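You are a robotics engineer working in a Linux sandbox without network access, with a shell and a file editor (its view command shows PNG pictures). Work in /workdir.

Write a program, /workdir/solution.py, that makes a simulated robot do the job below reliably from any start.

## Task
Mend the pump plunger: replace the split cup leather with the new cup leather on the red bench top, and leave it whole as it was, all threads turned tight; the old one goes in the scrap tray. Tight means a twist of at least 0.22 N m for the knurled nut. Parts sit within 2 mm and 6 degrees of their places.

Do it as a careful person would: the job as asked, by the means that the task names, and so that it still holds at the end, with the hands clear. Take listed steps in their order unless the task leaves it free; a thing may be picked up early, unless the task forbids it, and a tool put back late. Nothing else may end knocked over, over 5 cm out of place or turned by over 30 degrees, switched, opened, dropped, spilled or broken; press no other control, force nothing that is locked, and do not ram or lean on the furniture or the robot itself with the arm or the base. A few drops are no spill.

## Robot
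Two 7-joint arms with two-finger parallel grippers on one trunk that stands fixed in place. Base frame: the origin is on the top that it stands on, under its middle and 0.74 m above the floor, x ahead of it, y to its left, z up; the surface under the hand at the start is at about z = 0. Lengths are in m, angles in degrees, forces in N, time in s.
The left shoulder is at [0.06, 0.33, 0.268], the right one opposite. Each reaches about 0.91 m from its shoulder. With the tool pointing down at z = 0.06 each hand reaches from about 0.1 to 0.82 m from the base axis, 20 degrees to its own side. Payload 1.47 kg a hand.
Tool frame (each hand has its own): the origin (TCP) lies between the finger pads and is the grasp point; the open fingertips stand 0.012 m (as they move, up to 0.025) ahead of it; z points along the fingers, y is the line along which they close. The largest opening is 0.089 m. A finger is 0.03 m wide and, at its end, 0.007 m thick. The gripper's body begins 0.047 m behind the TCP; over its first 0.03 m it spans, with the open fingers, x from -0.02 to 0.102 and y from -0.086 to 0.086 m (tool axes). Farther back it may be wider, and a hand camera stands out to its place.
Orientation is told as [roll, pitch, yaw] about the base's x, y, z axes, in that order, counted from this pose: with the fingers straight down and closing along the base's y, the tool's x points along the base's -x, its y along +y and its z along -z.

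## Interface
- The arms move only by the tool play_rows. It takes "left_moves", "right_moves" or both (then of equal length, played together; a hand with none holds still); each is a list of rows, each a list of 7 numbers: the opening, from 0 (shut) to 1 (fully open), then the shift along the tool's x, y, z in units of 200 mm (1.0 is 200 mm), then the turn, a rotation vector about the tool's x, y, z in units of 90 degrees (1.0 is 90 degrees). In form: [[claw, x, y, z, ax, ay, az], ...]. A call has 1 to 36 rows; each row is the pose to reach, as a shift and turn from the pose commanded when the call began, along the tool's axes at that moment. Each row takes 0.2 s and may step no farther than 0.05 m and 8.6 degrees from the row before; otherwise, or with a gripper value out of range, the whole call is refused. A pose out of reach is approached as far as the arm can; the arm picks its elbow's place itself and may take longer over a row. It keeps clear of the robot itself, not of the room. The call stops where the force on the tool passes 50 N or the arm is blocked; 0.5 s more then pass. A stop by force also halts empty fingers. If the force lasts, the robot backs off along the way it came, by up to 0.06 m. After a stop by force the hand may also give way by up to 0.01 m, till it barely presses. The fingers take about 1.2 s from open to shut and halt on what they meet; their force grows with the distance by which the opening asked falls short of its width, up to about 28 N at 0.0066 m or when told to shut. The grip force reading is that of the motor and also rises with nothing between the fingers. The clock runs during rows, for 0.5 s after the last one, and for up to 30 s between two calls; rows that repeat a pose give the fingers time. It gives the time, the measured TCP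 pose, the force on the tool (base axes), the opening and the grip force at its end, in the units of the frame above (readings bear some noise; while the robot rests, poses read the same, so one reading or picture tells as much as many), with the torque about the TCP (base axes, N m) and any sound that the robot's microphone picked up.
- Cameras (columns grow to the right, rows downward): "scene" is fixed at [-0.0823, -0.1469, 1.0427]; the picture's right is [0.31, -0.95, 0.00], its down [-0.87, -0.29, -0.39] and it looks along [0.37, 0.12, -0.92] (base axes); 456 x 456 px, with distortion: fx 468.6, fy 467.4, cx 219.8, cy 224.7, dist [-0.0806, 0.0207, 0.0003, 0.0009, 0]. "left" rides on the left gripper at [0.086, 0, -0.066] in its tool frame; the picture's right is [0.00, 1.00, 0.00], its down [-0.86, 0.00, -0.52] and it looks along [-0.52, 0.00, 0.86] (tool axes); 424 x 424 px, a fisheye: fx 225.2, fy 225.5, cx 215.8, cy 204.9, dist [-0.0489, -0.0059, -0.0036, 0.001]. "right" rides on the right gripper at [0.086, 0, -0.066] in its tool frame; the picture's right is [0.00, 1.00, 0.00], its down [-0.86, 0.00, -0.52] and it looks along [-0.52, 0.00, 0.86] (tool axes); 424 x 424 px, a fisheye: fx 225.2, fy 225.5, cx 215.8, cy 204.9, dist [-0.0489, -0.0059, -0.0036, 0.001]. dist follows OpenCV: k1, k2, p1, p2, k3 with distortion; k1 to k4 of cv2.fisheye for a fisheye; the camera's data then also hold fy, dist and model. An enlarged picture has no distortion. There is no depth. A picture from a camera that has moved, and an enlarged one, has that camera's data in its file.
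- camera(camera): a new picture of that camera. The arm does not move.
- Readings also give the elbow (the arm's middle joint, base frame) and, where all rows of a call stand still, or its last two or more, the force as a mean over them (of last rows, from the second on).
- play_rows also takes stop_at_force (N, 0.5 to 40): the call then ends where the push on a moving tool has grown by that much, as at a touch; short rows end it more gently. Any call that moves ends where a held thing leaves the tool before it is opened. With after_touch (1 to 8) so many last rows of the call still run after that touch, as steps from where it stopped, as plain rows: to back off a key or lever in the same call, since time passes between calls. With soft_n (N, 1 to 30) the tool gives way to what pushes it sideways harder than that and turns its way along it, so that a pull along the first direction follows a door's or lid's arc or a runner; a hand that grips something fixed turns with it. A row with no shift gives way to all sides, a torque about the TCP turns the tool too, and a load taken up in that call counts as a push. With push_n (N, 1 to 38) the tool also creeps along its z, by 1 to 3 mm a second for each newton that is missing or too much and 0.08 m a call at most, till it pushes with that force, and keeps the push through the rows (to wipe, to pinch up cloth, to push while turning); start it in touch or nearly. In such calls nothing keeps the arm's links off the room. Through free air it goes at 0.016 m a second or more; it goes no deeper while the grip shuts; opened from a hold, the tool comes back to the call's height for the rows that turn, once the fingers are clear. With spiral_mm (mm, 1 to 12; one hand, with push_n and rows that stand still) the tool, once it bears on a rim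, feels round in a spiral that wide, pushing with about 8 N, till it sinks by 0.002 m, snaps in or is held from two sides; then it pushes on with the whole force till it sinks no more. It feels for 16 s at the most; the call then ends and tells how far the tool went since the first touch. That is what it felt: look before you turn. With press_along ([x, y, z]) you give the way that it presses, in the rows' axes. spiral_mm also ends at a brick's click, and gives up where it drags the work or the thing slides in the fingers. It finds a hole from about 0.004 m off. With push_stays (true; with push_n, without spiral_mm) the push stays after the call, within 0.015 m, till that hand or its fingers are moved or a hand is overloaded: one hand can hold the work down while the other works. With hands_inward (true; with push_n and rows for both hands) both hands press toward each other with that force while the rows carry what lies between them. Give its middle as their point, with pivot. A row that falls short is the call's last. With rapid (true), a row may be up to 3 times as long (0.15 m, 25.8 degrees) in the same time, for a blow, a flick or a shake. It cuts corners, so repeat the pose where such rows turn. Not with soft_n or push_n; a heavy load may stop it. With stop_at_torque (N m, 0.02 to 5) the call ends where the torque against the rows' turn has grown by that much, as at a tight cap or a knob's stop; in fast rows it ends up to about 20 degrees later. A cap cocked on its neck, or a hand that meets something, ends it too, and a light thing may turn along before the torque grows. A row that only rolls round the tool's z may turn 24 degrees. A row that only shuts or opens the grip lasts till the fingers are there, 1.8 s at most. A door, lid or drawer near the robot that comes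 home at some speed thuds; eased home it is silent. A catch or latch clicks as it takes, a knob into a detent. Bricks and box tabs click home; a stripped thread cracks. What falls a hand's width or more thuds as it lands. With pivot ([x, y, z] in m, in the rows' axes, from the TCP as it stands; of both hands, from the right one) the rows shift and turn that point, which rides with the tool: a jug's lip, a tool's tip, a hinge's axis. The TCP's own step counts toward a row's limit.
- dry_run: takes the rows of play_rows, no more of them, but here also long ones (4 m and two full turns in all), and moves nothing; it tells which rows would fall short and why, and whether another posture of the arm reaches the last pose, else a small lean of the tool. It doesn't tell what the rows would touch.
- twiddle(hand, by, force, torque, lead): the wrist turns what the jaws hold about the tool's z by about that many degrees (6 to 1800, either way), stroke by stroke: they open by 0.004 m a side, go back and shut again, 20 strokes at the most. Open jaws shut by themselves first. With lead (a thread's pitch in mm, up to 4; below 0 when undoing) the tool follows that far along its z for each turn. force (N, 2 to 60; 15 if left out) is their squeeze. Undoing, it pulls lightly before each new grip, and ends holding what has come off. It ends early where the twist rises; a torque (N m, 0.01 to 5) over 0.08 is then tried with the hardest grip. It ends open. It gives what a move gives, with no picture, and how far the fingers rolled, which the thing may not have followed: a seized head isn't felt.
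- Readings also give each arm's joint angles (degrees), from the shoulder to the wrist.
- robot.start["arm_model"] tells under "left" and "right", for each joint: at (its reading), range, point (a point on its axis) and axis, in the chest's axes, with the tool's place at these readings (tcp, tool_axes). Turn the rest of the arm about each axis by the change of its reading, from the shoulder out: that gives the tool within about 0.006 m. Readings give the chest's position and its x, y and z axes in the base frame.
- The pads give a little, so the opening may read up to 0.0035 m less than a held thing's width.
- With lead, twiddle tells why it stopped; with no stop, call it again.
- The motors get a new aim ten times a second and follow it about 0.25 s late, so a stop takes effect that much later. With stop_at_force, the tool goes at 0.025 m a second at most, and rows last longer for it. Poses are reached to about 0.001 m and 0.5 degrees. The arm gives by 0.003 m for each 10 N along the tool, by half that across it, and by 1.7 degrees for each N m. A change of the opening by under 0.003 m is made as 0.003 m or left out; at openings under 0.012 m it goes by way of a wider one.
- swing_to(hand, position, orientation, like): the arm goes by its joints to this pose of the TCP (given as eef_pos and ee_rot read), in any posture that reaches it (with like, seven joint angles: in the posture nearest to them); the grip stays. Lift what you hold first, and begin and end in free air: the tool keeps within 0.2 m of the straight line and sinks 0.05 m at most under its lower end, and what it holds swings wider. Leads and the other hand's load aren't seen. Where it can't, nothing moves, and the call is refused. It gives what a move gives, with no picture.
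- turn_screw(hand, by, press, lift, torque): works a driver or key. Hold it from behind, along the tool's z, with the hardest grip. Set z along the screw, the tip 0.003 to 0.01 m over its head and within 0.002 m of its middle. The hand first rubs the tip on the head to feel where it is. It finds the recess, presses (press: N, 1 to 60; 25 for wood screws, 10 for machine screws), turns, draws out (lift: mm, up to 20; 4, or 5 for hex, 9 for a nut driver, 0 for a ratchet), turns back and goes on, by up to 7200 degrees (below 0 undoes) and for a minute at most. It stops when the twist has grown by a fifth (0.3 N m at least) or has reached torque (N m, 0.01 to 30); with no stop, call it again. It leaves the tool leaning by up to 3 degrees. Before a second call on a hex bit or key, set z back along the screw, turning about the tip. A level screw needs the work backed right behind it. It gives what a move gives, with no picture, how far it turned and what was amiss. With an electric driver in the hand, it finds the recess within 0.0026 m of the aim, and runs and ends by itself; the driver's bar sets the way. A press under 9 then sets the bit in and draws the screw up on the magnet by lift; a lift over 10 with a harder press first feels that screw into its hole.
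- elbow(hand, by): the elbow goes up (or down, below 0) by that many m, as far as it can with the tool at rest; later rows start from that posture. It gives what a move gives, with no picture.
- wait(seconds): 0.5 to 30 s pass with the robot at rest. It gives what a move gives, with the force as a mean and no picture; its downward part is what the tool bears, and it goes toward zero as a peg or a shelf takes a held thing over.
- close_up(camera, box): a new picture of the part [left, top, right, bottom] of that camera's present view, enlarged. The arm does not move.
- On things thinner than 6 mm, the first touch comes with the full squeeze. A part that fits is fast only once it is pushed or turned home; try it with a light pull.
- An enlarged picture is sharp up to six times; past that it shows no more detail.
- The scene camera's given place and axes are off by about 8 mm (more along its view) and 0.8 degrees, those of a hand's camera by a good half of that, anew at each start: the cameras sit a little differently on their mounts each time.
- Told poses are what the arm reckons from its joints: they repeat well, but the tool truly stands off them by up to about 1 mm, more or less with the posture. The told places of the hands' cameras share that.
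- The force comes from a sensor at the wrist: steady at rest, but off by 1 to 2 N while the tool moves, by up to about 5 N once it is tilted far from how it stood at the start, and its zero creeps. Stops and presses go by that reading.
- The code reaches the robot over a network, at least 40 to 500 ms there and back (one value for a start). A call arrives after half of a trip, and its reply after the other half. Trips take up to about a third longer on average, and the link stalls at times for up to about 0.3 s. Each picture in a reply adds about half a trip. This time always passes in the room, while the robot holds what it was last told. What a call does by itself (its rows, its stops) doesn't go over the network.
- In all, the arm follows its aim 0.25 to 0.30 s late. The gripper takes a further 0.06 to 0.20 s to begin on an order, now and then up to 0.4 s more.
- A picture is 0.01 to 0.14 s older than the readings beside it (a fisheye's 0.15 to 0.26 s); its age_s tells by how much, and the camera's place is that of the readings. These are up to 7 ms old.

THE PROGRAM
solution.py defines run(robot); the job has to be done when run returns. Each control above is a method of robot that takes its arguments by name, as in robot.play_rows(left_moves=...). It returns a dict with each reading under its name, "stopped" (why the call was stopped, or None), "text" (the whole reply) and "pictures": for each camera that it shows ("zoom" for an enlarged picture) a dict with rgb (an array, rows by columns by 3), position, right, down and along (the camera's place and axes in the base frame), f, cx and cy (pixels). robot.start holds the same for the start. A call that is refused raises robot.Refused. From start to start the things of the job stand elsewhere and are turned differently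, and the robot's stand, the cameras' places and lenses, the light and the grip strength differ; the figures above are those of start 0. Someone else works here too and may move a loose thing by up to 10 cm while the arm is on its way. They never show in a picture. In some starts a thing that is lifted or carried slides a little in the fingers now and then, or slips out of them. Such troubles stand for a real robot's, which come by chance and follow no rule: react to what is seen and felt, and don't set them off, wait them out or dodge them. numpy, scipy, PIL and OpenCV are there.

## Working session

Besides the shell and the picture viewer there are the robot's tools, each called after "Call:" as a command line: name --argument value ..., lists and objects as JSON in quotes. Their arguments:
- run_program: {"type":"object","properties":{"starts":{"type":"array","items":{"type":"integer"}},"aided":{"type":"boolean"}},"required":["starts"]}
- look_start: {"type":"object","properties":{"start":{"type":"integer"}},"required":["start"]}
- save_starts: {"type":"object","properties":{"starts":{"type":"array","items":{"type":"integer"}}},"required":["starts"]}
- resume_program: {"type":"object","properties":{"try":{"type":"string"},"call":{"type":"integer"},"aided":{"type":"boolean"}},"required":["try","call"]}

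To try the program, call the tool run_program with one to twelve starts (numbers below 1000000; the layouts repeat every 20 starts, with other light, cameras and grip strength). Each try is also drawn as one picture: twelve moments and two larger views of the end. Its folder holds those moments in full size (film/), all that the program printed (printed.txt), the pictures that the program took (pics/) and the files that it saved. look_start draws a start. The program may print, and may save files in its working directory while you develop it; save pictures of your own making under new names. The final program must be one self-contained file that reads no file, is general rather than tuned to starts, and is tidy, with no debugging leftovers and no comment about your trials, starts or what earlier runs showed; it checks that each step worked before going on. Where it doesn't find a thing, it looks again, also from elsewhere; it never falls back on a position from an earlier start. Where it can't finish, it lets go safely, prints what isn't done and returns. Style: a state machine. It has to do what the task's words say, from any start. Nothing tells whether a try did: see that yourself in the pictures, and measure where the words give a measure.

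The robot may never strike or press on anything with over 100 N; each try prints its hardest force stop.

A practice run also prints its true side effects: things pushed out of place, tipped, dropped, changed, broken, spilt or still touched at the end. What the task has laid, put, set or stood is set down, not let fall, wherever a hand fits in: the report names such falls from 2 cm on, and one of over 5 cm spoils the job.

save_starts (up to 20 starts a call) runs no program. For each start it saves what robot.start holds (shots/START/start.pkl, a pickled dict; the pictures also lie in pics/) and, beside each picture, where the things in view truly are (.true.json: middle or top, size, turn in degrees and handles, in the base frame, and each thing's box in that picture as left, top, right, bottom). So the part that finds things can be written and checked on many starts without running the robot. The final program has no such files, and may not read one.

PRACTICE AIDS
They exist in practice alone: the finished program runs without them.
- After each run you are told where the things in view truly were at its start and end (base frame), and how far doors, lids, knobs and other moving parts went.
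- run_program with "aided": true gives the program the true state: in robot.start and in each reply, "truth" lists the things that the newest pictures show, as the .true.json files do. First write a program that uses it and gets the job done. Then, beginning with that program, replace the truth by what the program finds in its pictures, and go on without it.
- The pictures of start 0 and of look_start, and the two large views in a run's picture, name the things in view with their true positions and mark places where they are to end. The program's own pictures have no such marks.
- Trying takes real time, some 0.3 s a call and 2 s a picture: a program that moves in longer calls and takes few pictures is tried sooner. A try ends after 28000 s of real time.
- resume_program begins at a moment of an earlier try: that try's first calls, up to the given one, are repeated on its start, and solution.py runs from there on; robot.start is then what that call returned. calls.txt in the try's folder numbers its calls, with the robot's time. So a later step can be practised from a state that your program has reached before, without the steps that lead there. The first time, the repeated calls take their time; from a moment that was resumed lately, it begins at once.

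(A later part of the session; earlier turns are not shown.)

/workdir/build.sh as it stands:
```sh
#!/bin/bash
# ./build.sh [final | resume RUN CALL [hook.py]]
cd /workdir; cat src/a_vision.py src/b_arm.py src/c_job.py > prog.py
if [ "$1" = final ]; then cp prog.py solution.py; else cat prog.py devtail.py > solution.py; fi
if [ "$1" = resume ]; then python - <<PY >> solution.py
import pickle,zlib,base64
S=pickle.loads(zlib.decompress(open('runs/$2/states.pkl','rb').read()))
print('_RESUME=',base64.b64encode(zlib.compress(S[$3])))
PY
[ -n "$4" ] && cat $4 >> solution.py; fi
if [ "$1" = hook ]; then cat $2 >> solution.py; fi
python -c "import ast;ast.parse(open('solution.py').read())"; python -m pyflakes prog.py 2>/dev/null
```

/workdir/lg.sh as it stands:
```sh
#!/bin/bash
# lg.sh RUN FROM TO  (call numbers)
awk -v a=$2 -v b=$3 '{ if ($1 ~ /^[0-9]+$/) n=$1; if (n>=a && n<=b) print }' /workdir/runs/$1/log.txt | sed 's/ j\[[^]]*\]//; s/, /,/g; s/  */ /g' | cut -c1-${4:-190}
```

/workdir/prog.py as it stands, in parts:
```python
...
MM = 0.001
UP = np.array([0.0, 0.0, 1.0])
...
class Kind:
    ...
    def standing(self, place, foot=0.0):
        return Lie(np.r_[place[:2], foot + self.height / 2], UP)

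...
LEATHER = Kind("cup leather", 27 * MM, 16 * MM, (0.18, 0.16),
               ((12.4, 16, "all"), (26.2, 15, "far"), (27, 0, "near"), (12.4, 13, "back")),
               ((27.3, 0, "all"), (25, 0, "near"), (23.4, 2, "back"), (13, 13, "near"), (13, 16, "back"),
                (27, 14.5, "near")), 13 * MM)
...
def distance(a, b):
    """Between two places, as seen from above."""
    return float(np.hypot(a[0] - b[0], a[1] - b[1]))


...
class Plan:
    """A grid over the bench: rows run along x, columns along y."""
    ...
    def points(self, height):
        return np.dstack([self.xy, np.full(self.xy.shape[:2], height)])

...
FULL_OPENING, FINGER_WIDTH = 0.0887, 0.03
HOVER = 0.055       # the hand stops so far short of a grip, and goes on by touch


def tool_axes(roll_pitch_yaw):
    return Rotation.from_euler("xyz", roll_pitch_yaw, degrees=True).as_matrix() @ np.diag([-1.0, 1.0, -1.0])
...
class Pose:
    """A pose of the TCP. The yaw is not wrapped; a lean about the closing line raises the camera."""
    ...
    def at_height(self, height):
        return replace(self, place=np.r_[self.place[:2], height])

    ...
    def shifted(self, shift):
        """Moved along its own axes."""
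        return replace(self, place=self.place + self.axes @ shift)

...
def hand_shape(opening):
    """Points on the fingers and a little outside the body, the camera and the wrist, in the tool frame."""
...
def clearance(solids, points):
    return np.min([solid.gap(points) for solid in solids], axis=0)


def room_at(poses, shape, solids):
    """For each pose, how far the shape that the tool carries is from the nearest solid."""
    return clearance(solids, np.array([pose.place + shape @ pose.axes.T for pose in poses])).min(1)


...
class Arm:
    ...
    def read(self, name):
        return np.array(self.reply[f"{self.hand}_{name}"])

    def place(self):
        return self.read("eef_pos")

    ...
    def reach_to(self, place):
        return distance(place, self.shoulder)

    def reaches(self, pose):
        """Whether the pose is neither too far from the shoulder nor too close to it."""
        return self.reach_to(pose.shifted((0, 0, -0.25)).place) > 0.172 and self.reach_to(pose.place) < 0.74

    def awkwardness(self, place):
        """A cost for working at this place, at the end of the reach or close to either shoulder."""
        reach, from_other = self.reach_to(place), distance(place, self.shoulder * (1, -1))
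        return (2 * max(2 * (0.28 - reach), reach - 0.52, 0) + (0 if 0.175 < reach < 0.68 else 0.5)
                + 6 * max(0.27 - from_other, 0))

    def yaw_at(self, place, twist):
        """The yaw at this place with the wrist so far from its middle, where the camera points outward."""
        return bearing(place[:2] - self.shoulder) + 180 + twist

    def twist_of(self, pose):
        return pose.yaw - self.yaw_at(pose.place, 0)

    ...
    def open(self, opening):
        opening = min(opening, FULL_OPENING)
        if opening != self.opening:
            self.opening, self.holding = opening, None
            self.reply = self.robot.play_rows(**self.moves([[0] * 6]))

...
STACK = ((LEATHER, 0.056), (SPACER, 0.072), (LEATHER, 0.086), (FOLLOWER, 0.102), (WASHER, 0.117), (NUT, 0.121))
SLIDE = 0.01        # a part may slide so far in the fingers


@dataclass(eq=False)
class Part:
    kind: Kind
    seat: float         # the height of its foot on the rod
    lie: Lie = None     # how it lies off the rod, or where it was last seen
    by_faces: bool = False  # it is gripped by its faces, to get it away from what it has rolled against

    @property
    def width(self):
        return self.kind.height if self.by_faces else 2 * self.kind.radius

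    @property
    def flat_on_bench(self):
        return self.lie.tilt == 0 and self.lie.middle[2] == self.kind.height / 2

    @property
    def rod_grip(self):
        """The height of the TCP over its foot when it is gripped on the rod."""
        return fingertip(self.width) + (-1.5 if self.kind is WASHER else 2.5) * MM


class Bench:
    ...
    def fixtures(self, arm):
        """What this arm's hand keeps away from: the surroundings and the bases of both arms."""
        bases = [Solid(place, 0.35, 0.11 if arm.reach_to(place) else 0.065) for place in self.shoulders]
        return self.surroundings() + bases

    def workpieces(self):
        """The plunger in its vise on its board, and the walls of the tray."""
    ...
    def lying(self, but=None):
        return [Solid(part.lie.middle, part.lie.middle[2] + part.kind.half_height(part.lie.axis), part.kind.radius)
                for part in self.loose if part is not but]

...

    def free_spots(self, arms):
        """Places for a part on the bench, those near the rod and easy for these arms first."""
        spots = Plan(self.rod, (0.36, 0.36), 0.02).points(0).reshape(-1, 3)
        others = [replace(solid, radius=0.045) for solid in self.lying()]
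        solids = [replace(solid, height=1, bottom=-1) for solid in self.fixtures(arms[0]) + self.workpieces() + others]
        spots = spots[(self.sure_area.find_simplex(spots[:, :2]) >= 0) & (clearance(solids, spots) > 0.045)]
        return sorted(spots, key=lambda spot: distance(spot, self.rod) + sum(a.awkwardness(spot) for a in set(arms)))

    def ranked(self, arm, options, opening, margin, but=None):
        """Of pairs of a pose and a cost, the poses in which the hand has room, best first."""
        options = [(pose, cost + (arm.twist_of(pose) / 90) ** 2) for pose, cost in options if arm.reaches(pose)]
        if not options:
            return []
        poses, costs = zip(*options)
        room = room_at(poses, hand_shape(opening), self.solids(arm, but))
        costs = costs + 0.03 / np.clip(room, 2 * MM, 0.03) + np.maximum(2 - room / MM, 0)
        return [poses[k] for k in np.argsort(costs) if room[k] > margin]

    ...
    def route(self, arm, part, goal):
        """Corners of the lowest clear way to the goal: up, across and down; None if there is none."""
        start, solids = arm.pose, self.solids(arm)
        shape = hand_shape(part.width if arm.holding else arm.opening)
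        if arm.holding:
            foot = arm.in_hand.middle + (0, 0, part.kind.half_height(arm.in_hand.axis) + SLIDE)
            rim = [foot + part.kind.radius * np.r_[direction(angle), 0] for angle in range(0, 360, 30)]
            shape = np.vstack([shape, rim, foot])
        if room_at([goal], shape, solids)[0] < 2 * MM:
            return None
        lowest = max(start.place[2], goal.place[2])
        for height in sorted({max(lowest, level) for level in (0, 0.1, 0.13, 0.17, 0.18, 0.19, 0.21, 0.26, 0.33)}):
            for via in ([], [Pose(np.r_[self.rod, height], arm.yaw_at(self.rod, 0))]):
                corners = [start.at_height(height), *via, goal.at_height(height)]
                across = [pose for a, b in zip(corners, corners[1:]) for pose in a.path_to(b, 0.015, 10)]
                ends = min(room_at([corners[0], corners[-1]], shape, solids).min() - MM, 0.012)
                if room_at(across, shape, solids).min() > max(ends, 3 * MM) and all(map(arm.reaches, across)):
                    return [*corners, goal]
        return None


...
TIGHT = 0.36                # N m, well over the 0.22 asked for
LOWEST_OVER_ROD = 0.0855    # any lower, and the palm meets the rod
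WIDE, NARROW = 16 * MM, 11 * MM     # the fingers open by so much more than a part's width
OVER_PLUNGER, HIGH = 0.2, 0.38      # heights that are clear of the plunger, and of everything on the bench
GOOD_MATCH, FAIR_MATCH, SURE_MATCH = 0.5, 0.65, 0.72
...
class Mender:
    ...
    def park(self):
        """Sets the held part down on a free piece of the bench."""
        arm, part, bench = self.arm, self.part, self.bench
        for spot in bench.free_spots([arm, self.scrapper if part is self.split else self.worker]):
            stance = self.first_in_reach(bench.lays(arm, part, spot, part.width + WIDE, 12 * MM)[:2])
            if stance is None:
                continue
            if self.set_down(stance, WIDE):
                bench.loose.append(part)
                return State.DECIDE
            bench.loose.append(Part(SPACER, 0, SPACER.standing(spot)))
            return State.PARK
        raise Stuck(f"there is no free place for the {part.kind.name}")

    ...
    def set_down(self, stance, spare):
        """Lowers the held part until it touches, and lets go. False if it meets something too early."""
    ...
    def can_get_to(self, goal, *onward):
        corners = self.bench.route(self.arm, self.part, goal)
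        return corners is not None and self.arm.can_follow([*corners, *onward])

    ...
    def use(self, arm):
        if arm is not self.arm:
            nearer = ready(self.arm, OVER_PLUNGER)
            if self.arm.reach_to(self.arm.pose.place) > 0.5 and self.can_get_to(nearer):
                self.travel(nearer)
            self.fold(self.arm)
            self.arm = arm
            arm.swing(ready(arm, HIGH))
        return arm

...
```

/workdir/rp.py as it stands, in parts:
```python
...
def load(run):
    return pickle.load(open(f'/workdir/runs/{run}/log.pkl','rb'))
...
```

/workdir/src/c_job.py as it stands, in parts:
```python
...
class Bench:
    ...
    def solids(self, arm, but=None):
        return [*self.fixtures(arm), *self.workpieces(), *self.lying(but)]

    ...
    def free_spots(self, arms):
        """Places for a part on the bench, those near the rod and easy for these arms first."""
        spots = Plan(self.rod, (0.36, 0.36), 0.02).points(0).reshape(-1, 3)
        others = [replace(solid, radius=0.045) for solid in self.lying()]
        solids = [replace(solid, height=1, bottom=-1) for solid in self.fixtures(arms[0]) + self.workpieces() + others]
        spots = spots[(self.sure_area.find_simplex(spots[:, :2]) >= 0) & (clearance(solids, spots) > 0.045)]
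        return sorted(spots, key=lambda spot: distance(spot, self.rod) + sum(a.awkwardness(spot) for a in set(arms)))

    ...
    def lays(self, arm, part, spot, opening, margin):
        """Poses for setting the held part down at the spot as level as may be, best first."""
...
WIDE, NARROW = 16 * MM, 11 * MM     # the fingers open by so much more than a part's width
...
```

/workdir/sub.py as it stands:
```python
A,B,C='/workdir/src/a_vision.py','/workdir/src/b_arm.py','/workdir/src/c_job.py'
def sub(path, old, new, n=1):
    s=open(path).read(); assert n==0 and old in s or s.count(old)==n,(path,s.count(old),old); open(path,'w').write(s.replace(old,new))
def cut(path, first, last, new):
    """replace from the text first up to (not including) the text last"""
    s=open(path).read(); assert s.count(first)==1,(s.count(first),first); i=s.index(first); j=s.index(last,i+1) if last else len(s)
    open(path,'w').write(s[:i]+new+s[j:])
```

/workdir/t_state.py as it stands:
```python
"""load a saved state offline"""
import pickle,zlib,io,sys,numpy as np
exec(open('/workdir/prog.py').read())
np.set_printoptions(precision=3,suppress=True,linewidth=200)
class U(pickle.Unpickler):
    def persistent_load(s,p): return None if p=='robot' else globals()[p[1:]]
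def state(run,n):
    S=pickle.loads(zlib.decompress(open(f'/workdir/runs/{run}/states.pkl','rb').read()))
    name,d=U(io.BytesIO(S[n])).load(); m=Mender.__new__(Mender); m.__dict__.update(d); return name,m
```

View /workdir/runs/029_start2011/film.png

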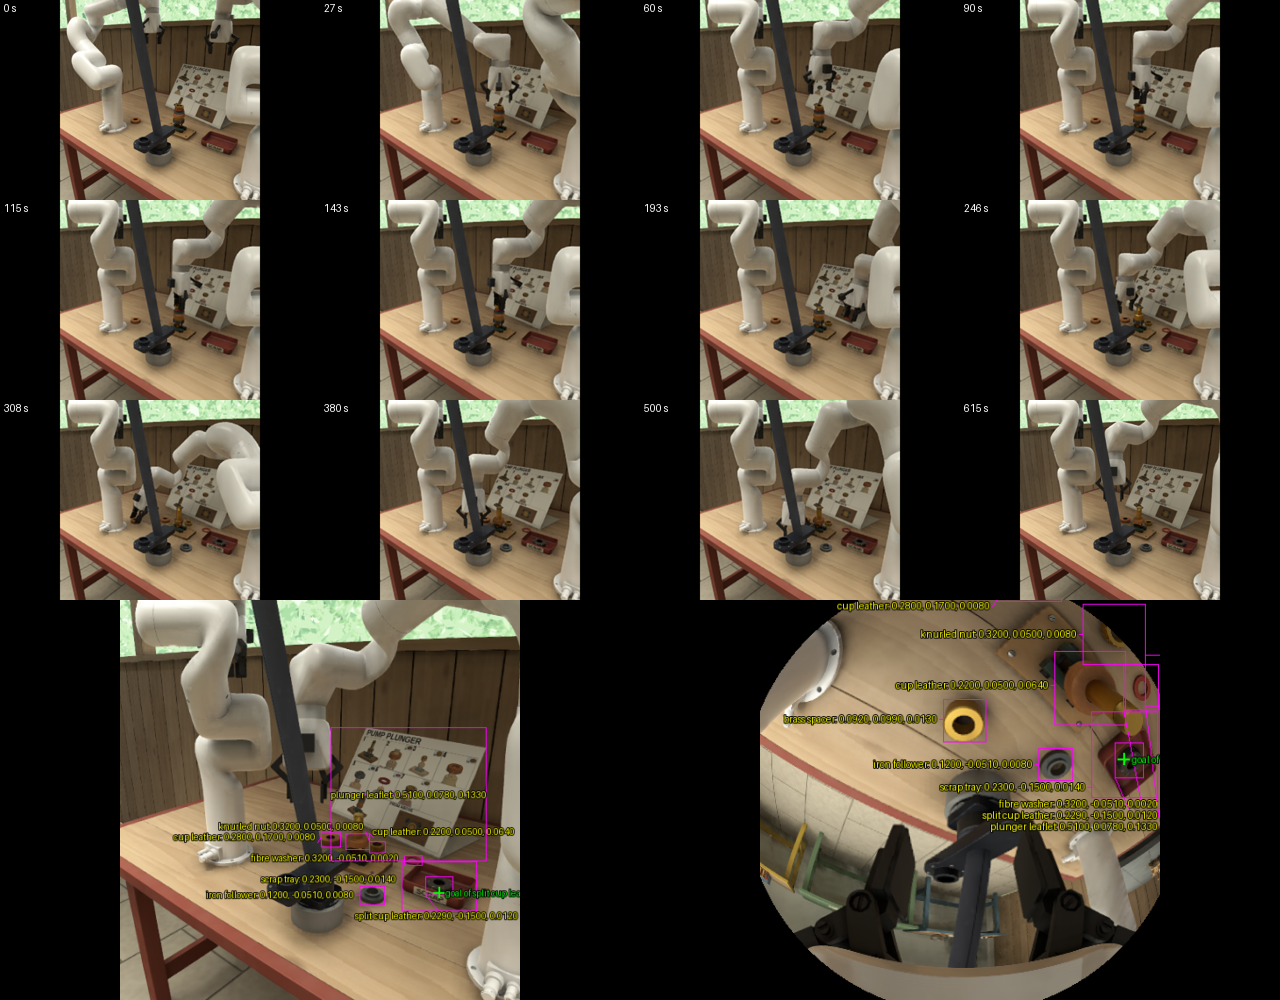

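```bash
cd /workdir; ./lg.sh 029_start2011 148 184 200 | cut -c1-170; cat > tmp/g.py <<'E'
import time
exec(open('/workdir/t_state.py').read())
name,m=state('029_start2011',148); p=m.part; b=m.bench; print(name,p.kind.name,b.leaflet,b.tray,[ (q.kind.name,q.lie.middle) for q in b.loose])
for s in b.free_spots([m.arm,m.worker])[:25]:
    l=b.lays(m.arm,p,s,p.width+WIDE,12*MM)
    print(s,len(l),[(round(m.arm.twist_of(x)),x.lean,round(1e3*room_at([x],hand_shape(p.width+WIDE),b.solids(m.arm))[0])) for x in l[:3]])
E
python tmp/g.py; for r in 2003 2004 2005; do grep -n -B6 "^SEARCH" runs/029_start$r/log.txt | sed 's/ j\[[^]]*\]//; s/, /,/g; s/  */ /g' | cut -c1-190; done
```

```text
 148 [257.2] r p[0.2202,0.0493,0.1559] r[0.1,0.0,-112.6] F[-0.4,0.0,-1.8] Mz0.0 g0.0453 [15] E r-0.7 t-0.1 z0.1
PARK brass spacer @ 148
 149 dry every row is in reach
 150 [260.6] r p[0.0938,0.1004,0.084] r[0.1,-15.1,-142.9] F[-0.9,-0.2,-2.2] Mz0.01 g0.0453 E r-0.3 t0.5 z0.1
 151 [261.5] elbow r p[0.0939,0.1005,0.0842] r[0.1,-15.1,-142.8] F[-0.8,-0.1,-2.3] Mz0.02 g0.0453 ['right hand out of reach,approached as far as the arm can: row 1']
 152 [266.7] r p[0.0827,0.0919,0.0271] r[0.2,-15.1,-142.9] F[-0.7,0.1,-2.0] Mz0.03 g0.0453 [4] STOP 21 E r-0.1 t0.3 z0.0
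 153 [268.0] r p[0.0828,0.0923,0.027] r[0.1,-15.1,-142.8] F[-0.5,0.3,0.1] Mz0.03 g0.0607 
 154 [269.0] r p[0.094,0.1003,0.0841] r[0.1,-15.0,-142.8] F[-0.6,0.2,-0.1] Mz0.02 g0.0607 E r-0.3 t0.3 z0.2
DECIDE brass spacer @ 154
LIFT_OFF split cup leather @ 154
 155 [270.1] r p[0.0943,0.1004,0.084] r[0.1,-15.1,-142.8] F[-0.6,0.4,-0.1] Mz0.03 g0.0697 
 156 [272.8] r p[0.2199,0.0501,0.1699] r[-0.2,-0.1,-113.0] F[-0.3,0.0,0.4] Mz0.0 g0.0697 E r-0.1 t0.5 z-0.1
 157 [276.8] r p[0.2202,0.05,0.0847] r[0.0,0.0,-112.7] F[-0.3,0.0,0.4] Mz0.0 g0.0697 [8] E r-0.1 t0.2 z-0.8
 158 [278.8] r p[0.2203,0.05,0.085] r[0.0,0.0,-112.7] F[-0.2,0.1,0.7] Mz0.0 g0.0541 
 159 [281.9] r p[0.2204,0.0502,0.1464] r[0.0,0.1,-112.7] F[-0.2,0.0,0.4] Mz0.0 g0.0541 [15] E r0.2 t0.1 z-0.1
SCRAP split cup leather @ 159
 160 dry every row is in reach
 161 [286.2] r p[0.2288,-0.1497,0.0878] r[0.0,0.3,-173.1] F[-0.1,0.0,0.5] Mz0.0 g0.0541 E r0.1 t0.4 z-0.7
 162 [290.5] r p[0.2293,-0.1501,0.033] r[0.0,0.3,-173.1] F[-0.2,0.4,0.7] Mz0.0 g0.0541 [4] STOP 18 E r0.1 t-0.3 z0.0
 163 [291.8] r p[0.2293,-0.1501,0.033] r[0.0,0.3,-173.1] F[-0.4,0.3,0.4] Mz0.0 g0.0649 
 164 [292.8] r p[0.2295,-0.1501,0.0886] r[-0.1,0.4,-173.1] F[-0.3,0.4,0.6] Mz-0.01 g0.0649 E r0.3 t-0.4 z0.1
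 165 dry every row is in reach
 166 [294.9] r p[0.2297,-0.1506,0.1996] r[0.0,0.3,-173.1] F[-0.4,0.1,0.5] Mz0.0 g0.0649 E r0.0 t-0.9 z-0.4
 167 camera
 168 close_up
 FIT level split cup leather [229.9,-150.9,12.3] t 0 az 40 exp [229.0,-150.0,12.0] m 0.83 c 0.96
DECIDE split cup leather @ 168
FETCH cup leather @ 168
 169 dry every row is in reach
 170 [301.3] r p[0.2056,0.2781,0.0781] r[-0.1,-28.1,159.2] F[-0.8,0.8,0.1] Mz0.03 g0.0649 E r0.3 t0.2 z0.6
 171 [302.3] elbow r p[0.2056,0.2782,0.0786] r[-0.1,-28.1,159.2] F[-0.9,0.6,0.1] Mz0.02 g0.0649 ['right hand out of reach,approached as far as the arm can: row 1']
 172 close_up
 FIT level cup leather [173.4,288.8,8.2] t 0 az 28 exp [177.5,288.4,8.0] m 0.91 c 1.0
 FIT level cup leather [174.3,287.0,7.8] t 180 az -21 exp [177.5,288.4,8.0] m 0.31 c 0.93
 173 [305.9] r p[0.1776,0.2876,0.0294] r[0.0,-28.1,159.2] F[-0.8,1.1,0.5] Mz0.05 g0.0649 [6] E r0.3 t-0.1 z0.5
 174 [307.8] r p[0.1775,0.2874,0.0292] r[0.0,-28.1,159.2] F[-0.8,1.1,0.6] Mz0.05 g0.0541 
 175 [310.9] r p[0.2021,0.2788,0.0781] r[-0.1,-28.1,159.2] F[-0.9,1.0,0.0] Mz0.04 g0.0541 [15] E r0.7 t-0.3 z0.6
PARK cup leather @ 175
 176 dry right hand would fall short: row 6,7,8,9,10 (row 6: the arm is stretched; short by 0.01 m and 7.0 degrees;
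 177 dry right hand would fall short: row 6,7,8,9 (row 6: the arm is stretched; short by 0.01 m and 9.0 degrees; ano
 178 dry right hand would fall short: row 6,7,8,9,10,11,12,13,14 (row 6: the arm is stretched; short by 0.018 m
 179 dry right hand would fall short: row 6,7,8,9,10,11,12,13 (row 6: the arm is stretched; short by 0.019 m and
 180 dry right hand would fall short: row 5,6,7,8,9,10,11,12,13,14 (row 5: the arm is stretched; short by 0.00
 181 dry right hand would fall short: row 5,6,7,8,9,10,11,12,13 (row 5: the arm is stretched; short by 0.011 m 
 182 dry right hand would fall short: row 5,6,7,8,9,10,11,12 (row 5: the arm is stretched; short by 0.017 m and 
 183 dry right hand would fall short: row 5,6,7,8,9,10,11,12,13 (row 5: the arm is stretched; short by 0.011 m 
 184 dry right hand would fall short: row 4,5,6,7,8,9,10 (row 4: the arm is stretched; short by 0.007 m and 4.0 d
PARK brass spacer (array([0.421, 0.1  ]), np.int64(-14)) (array([ 0.229, -0.15 ]), 90) [('cup leather', array([0.178, 0.288, 0.008])), ('knurled nut', array([0.32 , 0.05 , 0.008])), ('fibre washer', array([ 0.32 , -0.05 ,  0.002])), ('iron follower', array([ 0.12 , -0.05 ,  0.007])), ('cup leather', array([0.28 , 0.17 , 0.008]))]
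[0.12 0.05 0.  ] 0 []
[0.12 0.07 0.  ] 0 []
[0.1  0.07 0.  ] 0 []
[0.12 0.09 0.  ] 0 []
[0.1  0.09 0.  ] 0 []
[0.08 0.09 0.  ] 2 [(-50, -15.0, 16), (-40, -15.0, 15)]
[0.38 0.17 0.  ] 16 [(90, 0.0, 26), (100, 0.0, 31), (110, 0.0, 35)]
[0.12 0.11 0.  ] 4 [(-60, 0.0, 17), (-60, 15.0, 17), (-70, 15.0, 18)]
[0.38 0.19 0.  ] 17 [(90, 0.0, 31), (80, 0.0, 23), (100, 0.0, 36)]
[0.1  0.11 0.  ] 5 [(-50, 0.0, 17), (-40, 0.0, 15), (-60, 0.0, 17)]
[0.38 0.21 0.  ] 23 [(80, 0.0, 28), (90, 0.0, 33), (100, 0.0, 41)]
[0.08 0.11 0.  ] 2 [(-50, -15.0, 17), (-60, -15.0, 13)]
[0.36 0.23 0.  ] 53 [(-10, 0.0, 25), (10, 0.0, 24), (0, 0.0, 23)]
[0.06 0.11 0.  ] 1 [(-60, -15.0, 15)]
[0.34 0.25 0.  ] 66 [(0, 0.0, 45), (-10, 0.0, 46), (10, 0.0, 46)]
[0.38 0.23 0.  ] 32 [(80, 0.0, 33), (70, 0.0, 23), (90, 0.0, 38)]
[0.12 0.13 0.  ] 3 [(80, 0.0, 13), (90, 15.0, 17), (80, 15.0, 15)]
[0.36 0.25 0.  ] 54 [(-10, 0.0, 29), (10, 0.0, 28), (0, 0.0, 27)]
[0.32 0.27 0.  ] 75 [(0, 0.0, 50), (-10, 0.0, 50), (10, 0.0, 50)]
[0.34 0.27 0.  ] 67 [(0, 0.0, 49), (-10, 0.0, 50), (10, 0.0, 51)]
[0.1  0.13 0.  ] 0 []
[0.38 0.25 0.  ] 40 [(70, 0.0, 28), (80, 0.0, 39), (60, 0.0, 20)]
[0.18 0.17 0.  ] 1 [(-10, 15.0, 13)]
[ 0.06 -0.13  0.  ] 3 [(-120, 0.0, 17), (-109, -15.0, 14), (-119, -15.0, 14)]
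[0.36 0.27 0.  ] 59 [(0, 0.0, 32), (-10, 0.0, 33), (10, 0.0, 33)]
167- 127 [199.8] l p[0.1701,0.0,0.127] r[-0.1,0.2,168.3] F[0.2,-0.1,0.1] Mz0.01 g0.066 [8] E r-0.3 t0.2 z-0.1
168- 128 [201.8] l p[0.1702,-0.0002,0.1271] r[0.1,-0.1,168.3] F[0.1,0.1,0.2] Mz0.01 g0.0488 
169- 129 [203.4] l p[0.17,-0.0003,0.155] r[0.1,-0.2,168.3] F[0.2,-0.2,-1.1] Mz0.01 g0.0488 [15] E r-0.1 t-0.0 z-0.1
170-PARK iron follower @ 129
171- 130 dry every row is in reach
172- 131 [206.0] l p[0.2907,0.0991,0.1625] r[0.0,0.0,165.1] F[0.4,-0.3,0.0] Mz0.0 g0.0175 stopped in row 10 (left hand): the held thing left the tool; the commanded pose is now the measured 
173:SEARCH iron follower @ 131
--
335- 248 [418.8] l p[0.27,-0.1001,0.0789] r[0.1,0.0,76.0] F[-0.1,-0.4,0.1] Mz0.01 g0.0544 E r-0.3 t0.1 z0.1
336- 249 close_up
337- FIT level fibre washer [270.7,-100.6,2.1] t 0 az -96 exp [270.0,-100.4,2.0] m 0.97 c 1.0
338- FIT level fibre washer [270.7,-100.6,2.1] t 180 az 84 exp [270.0,-100.4,2.0] m 0.97 c 1.0
339- 250 [422.1] l p[0.2704,-0.1007,0.0238] r[0.2,0.0,76.0] F[-0.1,-0.4,0.1] Mz0.02 g0.0544 [6] E r-0.0 t-0.3 z-0.0
340- 251 [423.6] l p[0.2703,-0.1006,0.025] r[0.0,0.1,76.0] F[-0.5,-0.4,2.1] Mz0.01 g0.0 
341:SEARCH fibre washer @ 251
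--
360- 264 [448.2] l p[0.3001,-0.1728,0.0245] r[0.0,0.0,35.4] F[-0.3,0.3,2.6] Mz0.01 g0.042 
361- 265 [449.8] l p[0.3,-0.1724,0.0441] r[0.0,0.0,35.4] F[-0.2,-0.3,-0.1] Mz0.01 g0.042 [15] E r-0.1 t-0.4 z0.3
362-FIT fibre washer @ 265
363- 266 close_up
364- FIT held fibre washer [300.4,-172.6,22.0] t 0 az 169 exp [300.0,-172.4,22.3] m 0.88 c 1.0
365- 267 [454.7] l p[0.2028,-0.0434,0.1718] r[0.2,-0.1,135.0] F[0.0,-0.6,0.2] Mz0.01 g0.0151 stopped in row 19 (left hand): the held thing left the tool; the commanded pose is now the measur
366:SEARCH fibre washer @ 267
234- 179 [346.3] l p[0.2985,0.231,0.0246] r[-0.1,0.1,-142.9] F[0.5,0.1,-0.1] Mz0.02 g0.053 
235- 180 [348.2] l p[0.2985,0.2315,0.0442] r[-0.1,0.1,-142.9] F[0.5,0.1,-0.3] Mz0.03 g0.053 [15] E r0.2 t0.1 z-0.2
236-FIT cup leather @ 180
237- 181 close_up
238- FIT held cup leather [298.5,231.8,27.4] t 0 az 96 exp [298.5,231.5,27.8] m 0.88 c 0.89
239- 182 [352.2] l p[0.2821,0.1678,0.1716] r[0.1,-0.1,177.9] F[0.4,0.1,-0.4] Mz0.01 g0.0187 stopped in row 12 (left hand): the held thing left the tool; the commanded pose is now the measure
240:SEARCH cup leather @ 182
168-LIFT_OFF iron follower @ 128
169- 129 [242.2] l p[0.2617,-0.0476,0.0783] r[-0.1,0.0,48.2] F[0.4,-0.5,0.0] Mz-0.02 g0.0655 
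170- 130 [246.4] l p[0.2614,0.0918,0.1703] r[0.2,0.0,130.4] F[0.2,-0.8,0.3] Mz-0.01 g0.0655 E r0.3 t-0.1 z0.3
171- 131 [249.1] l p[0.2615,0.0917,0.1268] r[0.2,0.0,130.3] F[0.2,-0.9,0.2] Mz-0.01 g0.0655 [8] E r0.4 t-0.1 z-0.3
172- 132 [251.3] l p[0.2614,0.0917,0.1269] r[0.2,0.0,130.3] F[-0.1,-0.5,0.5] Mz-0.01 g0.0495 
173- 133 [253.2] l p[0.2614,0.0922,0.1561] r[0.2,0.1,130.3] F[0.6,-0.4,0.0] Mz-0.01 g0.0269 [15] stopped in row 1 (left hand): the held thing left the tool; the commanded pose is now the mea
174:SEARCH iron follower @ 133
```

```bash
cd /workdir; cat > tmp/g.py <<'E'
import pickle,numpy as np
np.set_printoptions(precision=4,suppress=True,linewidth=200)
st,L,F=pickle.load(open('runs/029_start2011/log.pkl','rb'))
m=st['arm_model']['right']
for k,v in m.items(): print(k,np.array(v))
P=np.array(m['point']);A=np.array(m['axis']);T=np.array(m['tcp']);X=np.array(m['tool_axes'])
print(np.linalg.norm(np.diff(P,axis=0),axis=1)); print((P[5]-T)@X.T,(P[5]-T)@X, np.linalg.norm(P[3]-P[1]), np.linalg.norm(P[5]-P[3]))
print(L[175][2]['text']); print(L[175][1])
E
python tmp/g.py
```

```text
at [  23.51    6.19   14.8    86.67   -1.58   87.34 -141.63]
range [[-175.  175.]
 [-116.  118.]
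 [-175.  175.]
 [  -3.  181.]
 [-175.  175.]
 [ -95.  178.]
 [-175.  175.]]
point [[ 0.06   -0.33    0.    ]
 [ 0.06   -0.33    0.    ]
 [ 0.089  -0.3174  0.2913]
 [ 0.1299 -0.285   0.2859]
 [ 0.4026 -0.0724  0.3474]
 [ 0.4026 -0.0724  0.3474]
 [ 0.4622 -0.0253  0.2504]]
axis [[ 0.      0.      1.    ]
 [-0.3989  0.917   0.    ]
 [ 0.0989  0.043   0.9942]
 [-0.6185  0.7853  0.0276]
 [ 0.784   0.6191 -0.0463]
 [-0.6198  0.7848  0.    ]
 [ 0.0001  0.0001 -1.    ]]
slides [False False False False False False False]
tcp [ 0.4622 -0.0253  0.1006]
tool_axes [[-1.      0.0012 -0.0001]
 [ 0.0012  1.      0.0001]
 [ 0.0001  0.0001 -1.    ]]
[0.     0.293  0.0525 0.3512 0.     0.1232]
[ 0.0595 -0.0471 -0.2468] [ 0.0596 -0.0471 -0.2468] 0.29774119634340157 0.35120691906623935
right hand would fall short: row 6, 7, 8, 9, 10 (row 6: the arm is stretched; short by 0.01 m and 7.0 degrees; another posture of the arm reaches the last pose)
{'right_moves': [[0.0, -3.257613365072817e-17, 0.0, -6.12667966955837e-17, 0.0, 0.0, 0.0], [0.0, 0.08081644412615757, 0.008825905333903374, -0.04297086557522098, -0.07204309886002602, 1.6726902311704547e-17, -0.1354933626716131], [0.0, 0.16163288825231514, 0.01765181066780706, -0.08594173115044189, -0.14408619772005216, 0.0, -0.27098672534322643], [0.0, 0.2424493323784727, 0.026477716001710477, -0.12891259672566277, -0.216129296580078, 1.9309201827453358e-17, -0.40648008801483926], [0.0, 0.32326577650463045, 0.03530362133561393, -0.17188346230088375, -0.2881723954401042, 4.147336865437074e-17, -0.5419734506864526], [0.0, 0.404082220630788, 0.0441295266695175, -0.21485432787610467, -0.3602154943001302, 0.0, -0.6774668133580659], [0.0, 0.4848986647569456, 0.05295543200342105, -0.2578251934513255, -0.4322585931601562, 0.0, -0.8129601760296787], [0.0, 0.5657151088831031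, 0.0617813373373246, -0.3007960590265464, -0.5043016920201823, 3.001837275931488e-17, -0.9484535387012922], [0.0, 0.6465315530092606, 0.070607242671228, -0.3437669246017673, -0.5763447908802084, -0.0, -1.0839469013729053], [0.0, 0.7273479971354183, 0.07943314800513163, -0.3867377901769882, -0.6483878897402348, -2.776765793061302e-17, -1.2194402640445188], [0.0, 0.8081644412615759, 0.08825905333903504, -0.42970865575220923, -0.7204309886002611, -0.0, -1.3549336267161325], [0.0, 0.8081644412615759, 0.08825905333903504, -0.42970865575220923, -0.7204309886002611, -0.0, -1.3549336267161325], [0.0, 0.9075905470505374, 0.13136069337221473, -0.3450744539535719, -0.7204309886002611, -0.0, -1.3549336267161325], [0.0, 1.007016652839499, 0.17446233340539424, -0.2604402521549347, -0.7204309886002611, -0.0, -1.3549336267161325]]}
```

```bash
cd /workdir; python - <<'E'
import pickle,glob
print({tuple(v) for f in glob.glob('shots/*/start.pkl') for k,v in pickle.load(open(f,'rb')).items() if k.startswith('chest') and 'pos' in k})
E
cat > tmp/e1.py <<'E'
from sub import *
sub(B,'''        return self.reach_to(pose.shifted((0, 0, -0.25)).place) > 0.172 and self.reach_to(pose.place) < 0.74
''','''        wrist = pose.shifted((0, 0, -WRIST_BACK)).place
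        *across, along = (wrist - np.r_[self.shoulder, SHOULDER_HEIGHT]) @ pose.axes
        return self.reach_to(wrist) > 0.172 and np.hypot(np.hypot(*across) - WRIST_ASIDE, along) < ARM_LENGTH
''')
sub(B,'''HOVER = 0.055       # the hand stops so far short of a grip, and goes on by touch
''','''HOVER = 0.055       # the hand stops so far short of a grip, and goes on by touch
SHOULDER_HEIGHT, ARM_LENGTH = 0.268, 0.645
WRIST_BACK, WRIST_ASIDE = 0.247, 0.076      # from the TCP to the joint where the forearm ends
''')
sub(C,'''            if self.arm.reach_to(self.arm.pose.place) > 0.5 and self.can_get_to(nearer):''',
'''            if not self.arm.reaches(self.arm.pose.at_height(HIGH)) and self.can_get_to(nearer):''')
sub(C,'''            for via in ([], [Pose(np.r_[self.rod, height], arm.yaw_at(self.rod, 0))]):
''','''            over_rod = np.r_[self.rod, height]
            for via in ([], [Pose(over_rod, arm.yaw_at(self.rod, 0))], [replace(start, place=over_rod)]):
''')
sub(C,'''    lie: Lie = None     # how it lies off the rod, or where it was last seen
    by_faces: bool = False  # it is gripped by its faces, to get it away from what it has rolled against
''','''    lie: Lie = None         # how it lies off the rod, or where it was last seen
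    by_faces: bool = False  # it is gripped by its faces, to get it away from what it has rolled against
    spots: tuple = ()       # where it has been parked
''')
sub(C,'''    seat: float         # the height''','''    seat: float             # the height''')
cut(C,'''    def free_spots(self, arms):''','''    def ranked(''','''    def free_spots(self, part, giver, taker):
        """New places for the part on the bench: near the rod, easy for both arms and roomy for the taker first."""
        spots = Plan(self.rod, (0.36, 0.36), 0.02).points(0).reshape(-1, 3)
        others = [replace(solid, radius=0.045) for solid in self.lying()]
        solids = [replace(solid, height=1, bottom=-1) for solid in self.fixtures(giver) + self.workpieces() + others]
        spots = spots[(self.sure_area.find_simplex(spots[:, :2]) >= 0) & (clearance(solids, spots) > 0.045)]
        spots = [spot for spot in spots if all(distance(spot, old) > 0.03 for old in part.spots)]
        spots.sort(key=lambda spot: distance(spot, self.rod) + sum(arm.awkwardness(spot) for arm in {giver, taker}))
        cramped = []
        for spot in spots:
            upright = [(Pose(spot + 0.025 * UP, taker.yaw_at(spot, twist)), 0) for twist in range(-120, 121, 10)]
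            ways = len(self.ranked(taker, upright, part.width + WIDE, 12 * MM))
            if ways > 4:
                yield spot
            elif ways:
                cramped.append(spot)
        yield from cramped

''')
sub(C,'''        for spot in bench.free_spots([arm, self.scrapper if part is self.split else self.worker]):''',
'''        for spot in bench.free_spots(part, arm, self.scrapper if part is self.split else self.worker):''')
sub(C,'''                continue
            if self.set_down(stance, WIDE):
''','''                continue
            part.spots += (spot,)
            if self.set_down(stance, WIDE):
''')
sub(C,'''SLIDE = 0.01        # a part may slide so far in the fingers
''','''SLIDE = 0.01                        # a part may slide so far in the fingers
WIDE, NARROW = 16 * MM, 11 * MM     # the fingers open by so much more than a part's width
''')
sub(C,'''LOWEST_OVER_ROD = 0.0855    # any lower, and the palm meets the rod
WIDE, NARROW = 16 * MM, 11 * MM     # the fingers open by so much more than a part's width
''','''LOWEST_OVER_ROD = 0.0855    # any lower, and the palm meets the rod
''')
E
PYTHONPATH=. python tmp/e1.py; ./build.sh; awk 'length>120' prog.py
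cat > tmp/g.py <<'E'
import time,glob
exec(open('/workdir/t_state.py').read())
name,m=state('029_start2011',175); p=m.part; b=m.bench
for s in list(b.free_spots(p,m.arm,m.worker))[:12]:
    l=b.lays(m.arm,p,s,p.width+WIDE,12*MM)[:2]
    print(s,[(round(m.arm.twist_of(x)),x.lean,(lambda r:r and (len(r),r[0].place[2].round(2),round(r[1].lean)))(b.route(m.arm,p,x.hover))) for x in l])
seen=set()
for f in sorted(glob.glob('runs/02[5689]_*/log.txt'))[::-1]:
    run=f.split('/')[1]; lay=int(run.split('start')[1])%20
    if lay in seen: continue
    seen.add(lay)
    n=[int(l.split()[-1]) for l in open(f) if l.startswith('PARK')][0]
    name,m=state(run,n); b=m.bench; arm=m.arm; out=[]; t=time.time()
    for p in [m.part]+b.stack[:0:-1]+[Part(LEATHER,0),Part(LEATHER,0)]:
        t=time.process_time()
        s=next(b.free_spots(p,arm,m.worker),None); t=time.process_time()-t
        if s is None: out.append(None); continue
        ways=len(b.ranked(arm,[(Pose(s+0.025*UP,arm.yaw_at(s,tw)),0) for tw in range(-120,121,10)],p.width+WIDE,12*MM))
        p.lie=p.kind.standing(s); b.loose.append(p); out.append(f"({s[0]:.2f},{s[1]:.2f}) w{ways} r{arm.reach_to(s):.2f} {t:.1f}s")
    print(lay,arm.hand,b.rod,out)
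E
python tmp/g.py
```

```text
{(-0.0001, 0.0, 0.268), (-0.0001, 0.0001, 0.268), (-0.0002, 0.0001, 0.2681), (-0.0, -0.0, 0.268), (0.0001, -0.0001, 0.268), (0.0001, -0.0001, 0.2681), (-0.0001, 0.0001, 0.2681), (0.0002, 0.0001, 0.268), (-0.0, 0.0001, 0.2681), (-0.0001, 0.0002, 0.268), (-0.0, 0.0002, 0.2681), (-0.0001, 0.0001, 0.2677), (0.0003, -0.0001, 0.268), (0.0001, 0.0, 0.2679), (0.0001, 0.0001, 0.2681), (0.0001, -0.0, 0.268)}
[0.38 0.17 0.  ] [(60, -28.0, (4, np.float64(0.19), 0)), (70, -28.0, (4, np.float64(0.19), 0))]
[0.38 0.19 0.  ] [(60, -28.0, (4, np.float64(0.19), 0)), (70, -28.0, (4, np.float64(0.19), 0))]
[0.38 0.21 0.  ] [(60, -28.0, None), (50, -28.0, None)]
[0.36 0.23 0.  ] [(60, -28.0, None), (70, -28.0, (4, np.float64(0.19), 0))]
[0.34 0.25 0.  ] [(60, -28.0, None), (70, -28.0, None)]
[0.38 0.23 0.  ] [(60, -28.0, None), (70, -28.0, None)]
[0.36 0.25 0.  ] [(70, -28.0, None), (80, -28.0, (4, np.float64(0.19), 0))]
[0.32 0.27 0.  ] [(-80, -28.0, (3, np.float64(0.08), -28)), (-120, -28.0, (3, np.float64(0.08), -28))]
[0.34 0.27 0.  ] [(70, -28.0, None), (80, -28.0, None)]
[0.38 0.25 0.  ] [(70, -28.0, None), (80, -28.0, None)]
[0.36 0.27 0.  ] [(80, -28.0, None), (90, -28.0, (4, np.float64(0.19), 0))]
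[0.4  0.25 0.  ] [(80, -28.0, None), (90, -28.0, (4, np.float64(0.19), 0))]
11 right [0.22 0.05] ['(0.32,0.11) w5 r0.51 0.1s', '(0.12,-0.07) w5 r0.27 0.1s', '(0.30,0.21) w25 r0.59 0.1s', '(0.40,0.25) w5 r0.67 0.1s', '(0.28,0.31) w18 r0.68 0.2s', '(0.12,0.11) w1 r0.44 0.2s', '(0.20,0.17) w1 r0.52 0.1s']
10 left [0.22 0.05] ['(0.32,-0.01) w7 r0.43 0.1s', '(0.30,0.17) w5 r0.29 0.1s', '(0.34,-0.11) w25 r0.52 0.0s', '(0.12,-0.09) w6 r0.42 0.1s', '(0.12,0.13) w5 r0.21 0.1s', '(0.28,0.27) w17 r0.23 0.0s', None]
9 right [ 0.261 -0.092] ['(0.30,-0.25) w7 r0.25 0.1s', '(0.14,-0.13) w5 r0.21 0.1s', '(0.20,-0.21) w16 r0.18 0.1s', '(0.14,-0.01) w3 r0.33 0.1s', '(0.22,0.17) w2 r0.52 0.1s', None, None]
8 left [0.22 0.05] ['(0.32,0.05) w8 r0.38 0.0s', '(0.32,-0.05) w20 r0.46 0.1s', '(0.36,0.21) w14 r0.32 0.1s', '(0.34,0.31) w25 r0.28 0.1s', '(0.12,-0.09) w8 r0.42 0.1s', '(0.12,0.13) w5 r0.21 0.1s', '(0.26,0.25) w25 r0.22 0.0s']
7 right [0.221 0.001] ['(0.24,0.12) w6 r0.49 0.1s', '(0.32,-0.08) w7 r0.36 0.1s', '(0.34,0.08) w6 r0.50 0.1s', '(0.32,0.18) w15 r0.57 0.0s', '(0.12,-0.10) w5 r0.24 0.0s', '(0.34,0.28) w7 r0.67 0.0s', '(0.22,0.22) w6 r0.57 0.0s']
6 right [ 0.27 -0.1 ] ['(0.29,0.02) w6 r0.42 0.0s', '(0.17,-0.00) w6 r0.35 0.1s', '(0.37,0.08) w6 r0.51 0.0s', '(0.31,0.16) w25 r0.55 0.1s', '(0.17,-0.12) w5 r0.24 0.0s', '(0.13,0.10) w9 r0.44 0.0s', '(0.41,0.18) w5 r0.62 0.0s']
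5 left [0.261 0.092] ['(0.26,-0.05) w5 r0.43 0.0s', '(0.40,0.11) w10 r0.40 0.0s', '(0.48,0.17) w25 r0.45 0.0s', '(0.26,-0.15) w17 r0.52 0.0s', '(0.28,0.23) w10 r0.24 0.0s', '(0.58,0.17) w6 r0.54 0.1s', '(0.14,0.13) w5 r0.21 0.1s']
4 left [0.262 0.092] ['(0.38,0.15) w8 r0.37 0.0s', '(0.26,-0.07) w5 r0.45 0.0s', '(0.40,0.25) w25 r0.35 0.0s', '(0.50,0.25) w5 r0.45 0.1s', '(0.14,0.13) w5 r0.21 0.1s', '(0.20,-0.15) w17 r0.50 0.0s', '(0.20,0.21) w16 r0.18 0.0s']
3 left [ 0.17 -0.  ] ['(0.27,-0.00) w8 r0.39 0.0s', '(0.27,-0.10) w11 r0.48 0.0s', '(0.29,0.10) w23 r0.33 0.0s', '(0.31,0.20) w25 r0.28 0.0s', '(0.25,0.28) w25 r0.20 0.1s', '(0.09,0.16) w16 r0.17 0.1s', None]
2 left [0.402 0.233] ['(0.52,0.29) w12 r0.46 0.0s', '(0.30,-0.05) w7 r0.45 0.0s', '(0.16,0.01) w6 r0.33 0.0s', '(0.20,-0.09) w25 r0.44 0.0s', '(0.14,0.11) w12 r0.23 0.0s', '(0.20,0.19) w25 r0.20 0.0s', '(0.10,-0.11) w5 r0.44 0.0s']
1 left [0.332 0.163] ['(0.41,0.26) w10 r0.36 0.1s', '(0.33,0.02) w6 r0.41 0.1s', '(0.27,-0.06) w8 r0.44 0.0s', '(0.19,0.14) w5 r0.23 0.0s', '(0.11,0.08) w5 r0.25 0.0s', '(0.27,0.26) w6 r0.22 0.0s', '(0.25,-0.16) w25 r0.52 0.0s']
0 right [ 0.22 -0.05] ['(0.22,0.07) w6 r0.43 0.1s', '(0.32,0.05) w11 r0.46 0.1s', '(0.28,0.15) w25 r0.53 0.1s', '(0.36,0.21) w6 r0.62 0.1s', '(0.12,-0.15) w6 r0.19 0.1s', '(0.30,0.29) w25 r0.66 0.1s', '(0.20,0.21) w5 r0.56 0.1s']
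18 left [0.22 0.1 ] ['(0.32,0.04) w5 r0.39 0.1s', '(0.32,0.20) w9 r0.29 0.1s', '(0.34,0.30) w15 r0.28 0.1s', '(0.12,-0.08) w6 r0.41 0.1s', '(0.34,0.40) w25 r0.29 0.0s', '(0.10,0.16) w6 r0.18 0.1s', '(0.24,0.40) w25 r0.19 0.0s']
17 right [ 0.22  -0.051] ['(0.22,0.07) w6 r0.43 0.1s', '(0.32,0.03) w6 r0.44 0.1s', '(0.32,-0.15) w9 r0.32 0.1s', '(0.30,0.13) w25 r0.52 0.1s', '(0.12,0.09) w8 r0.42 0.1s', '(0.12,-0.13) w5 r0.21 0.1s', '(0.32,0.23) w17 r0.62 0.0s']
14 right [ 0.27 -0.1 ] ['(0.37,-0.10) w8 r0.39 0.0s', '(0.27,0.02) w5 r0.41 0.0s', '(0.37,-0.20) w7 r0.34 0.1s', '(0.17,0.00) w5 r0.35 0.1s', '(0.37,0.00) w11 r0.45 0.0s', '(0.35,0.10) w8 r0.52 0.0s', '(0.17,0.10) w22 r0.44 0.0s']
13 left [0.22 0.05] ['(0.32,0.05) w8 r0.38 0.0s', '(0.32,-0.05) w15 r0.46 0.1s', '(0.32,0.15) w15 r0.32 0.1s', '(0.42,0.01) w5 r0.48 0.1s', '(0.34,0.25) w16 r0.29 0.1s', '(0.12,-0.09) w7 r0.42 0.1s', '(0.34,0.35) w11 r0.28 0.1s']
12 right [ 0.319 -0.15 ] ['(0.34,-0.03) w6 r0.41 0.1s', '(0.42,-0.25) w10 r0.37 0.1s', '(0.20,-0.09) w16 r0.28 0.0s', '(0.32,0.07) w25 r0.48 0.0s', '(0.14,-0.01) w7 r0.33 0.0s', '(0.44,-0.35) w9 r0.38 0.0s', '(0.22,0.09) w25 r0.45 0.0s']
```

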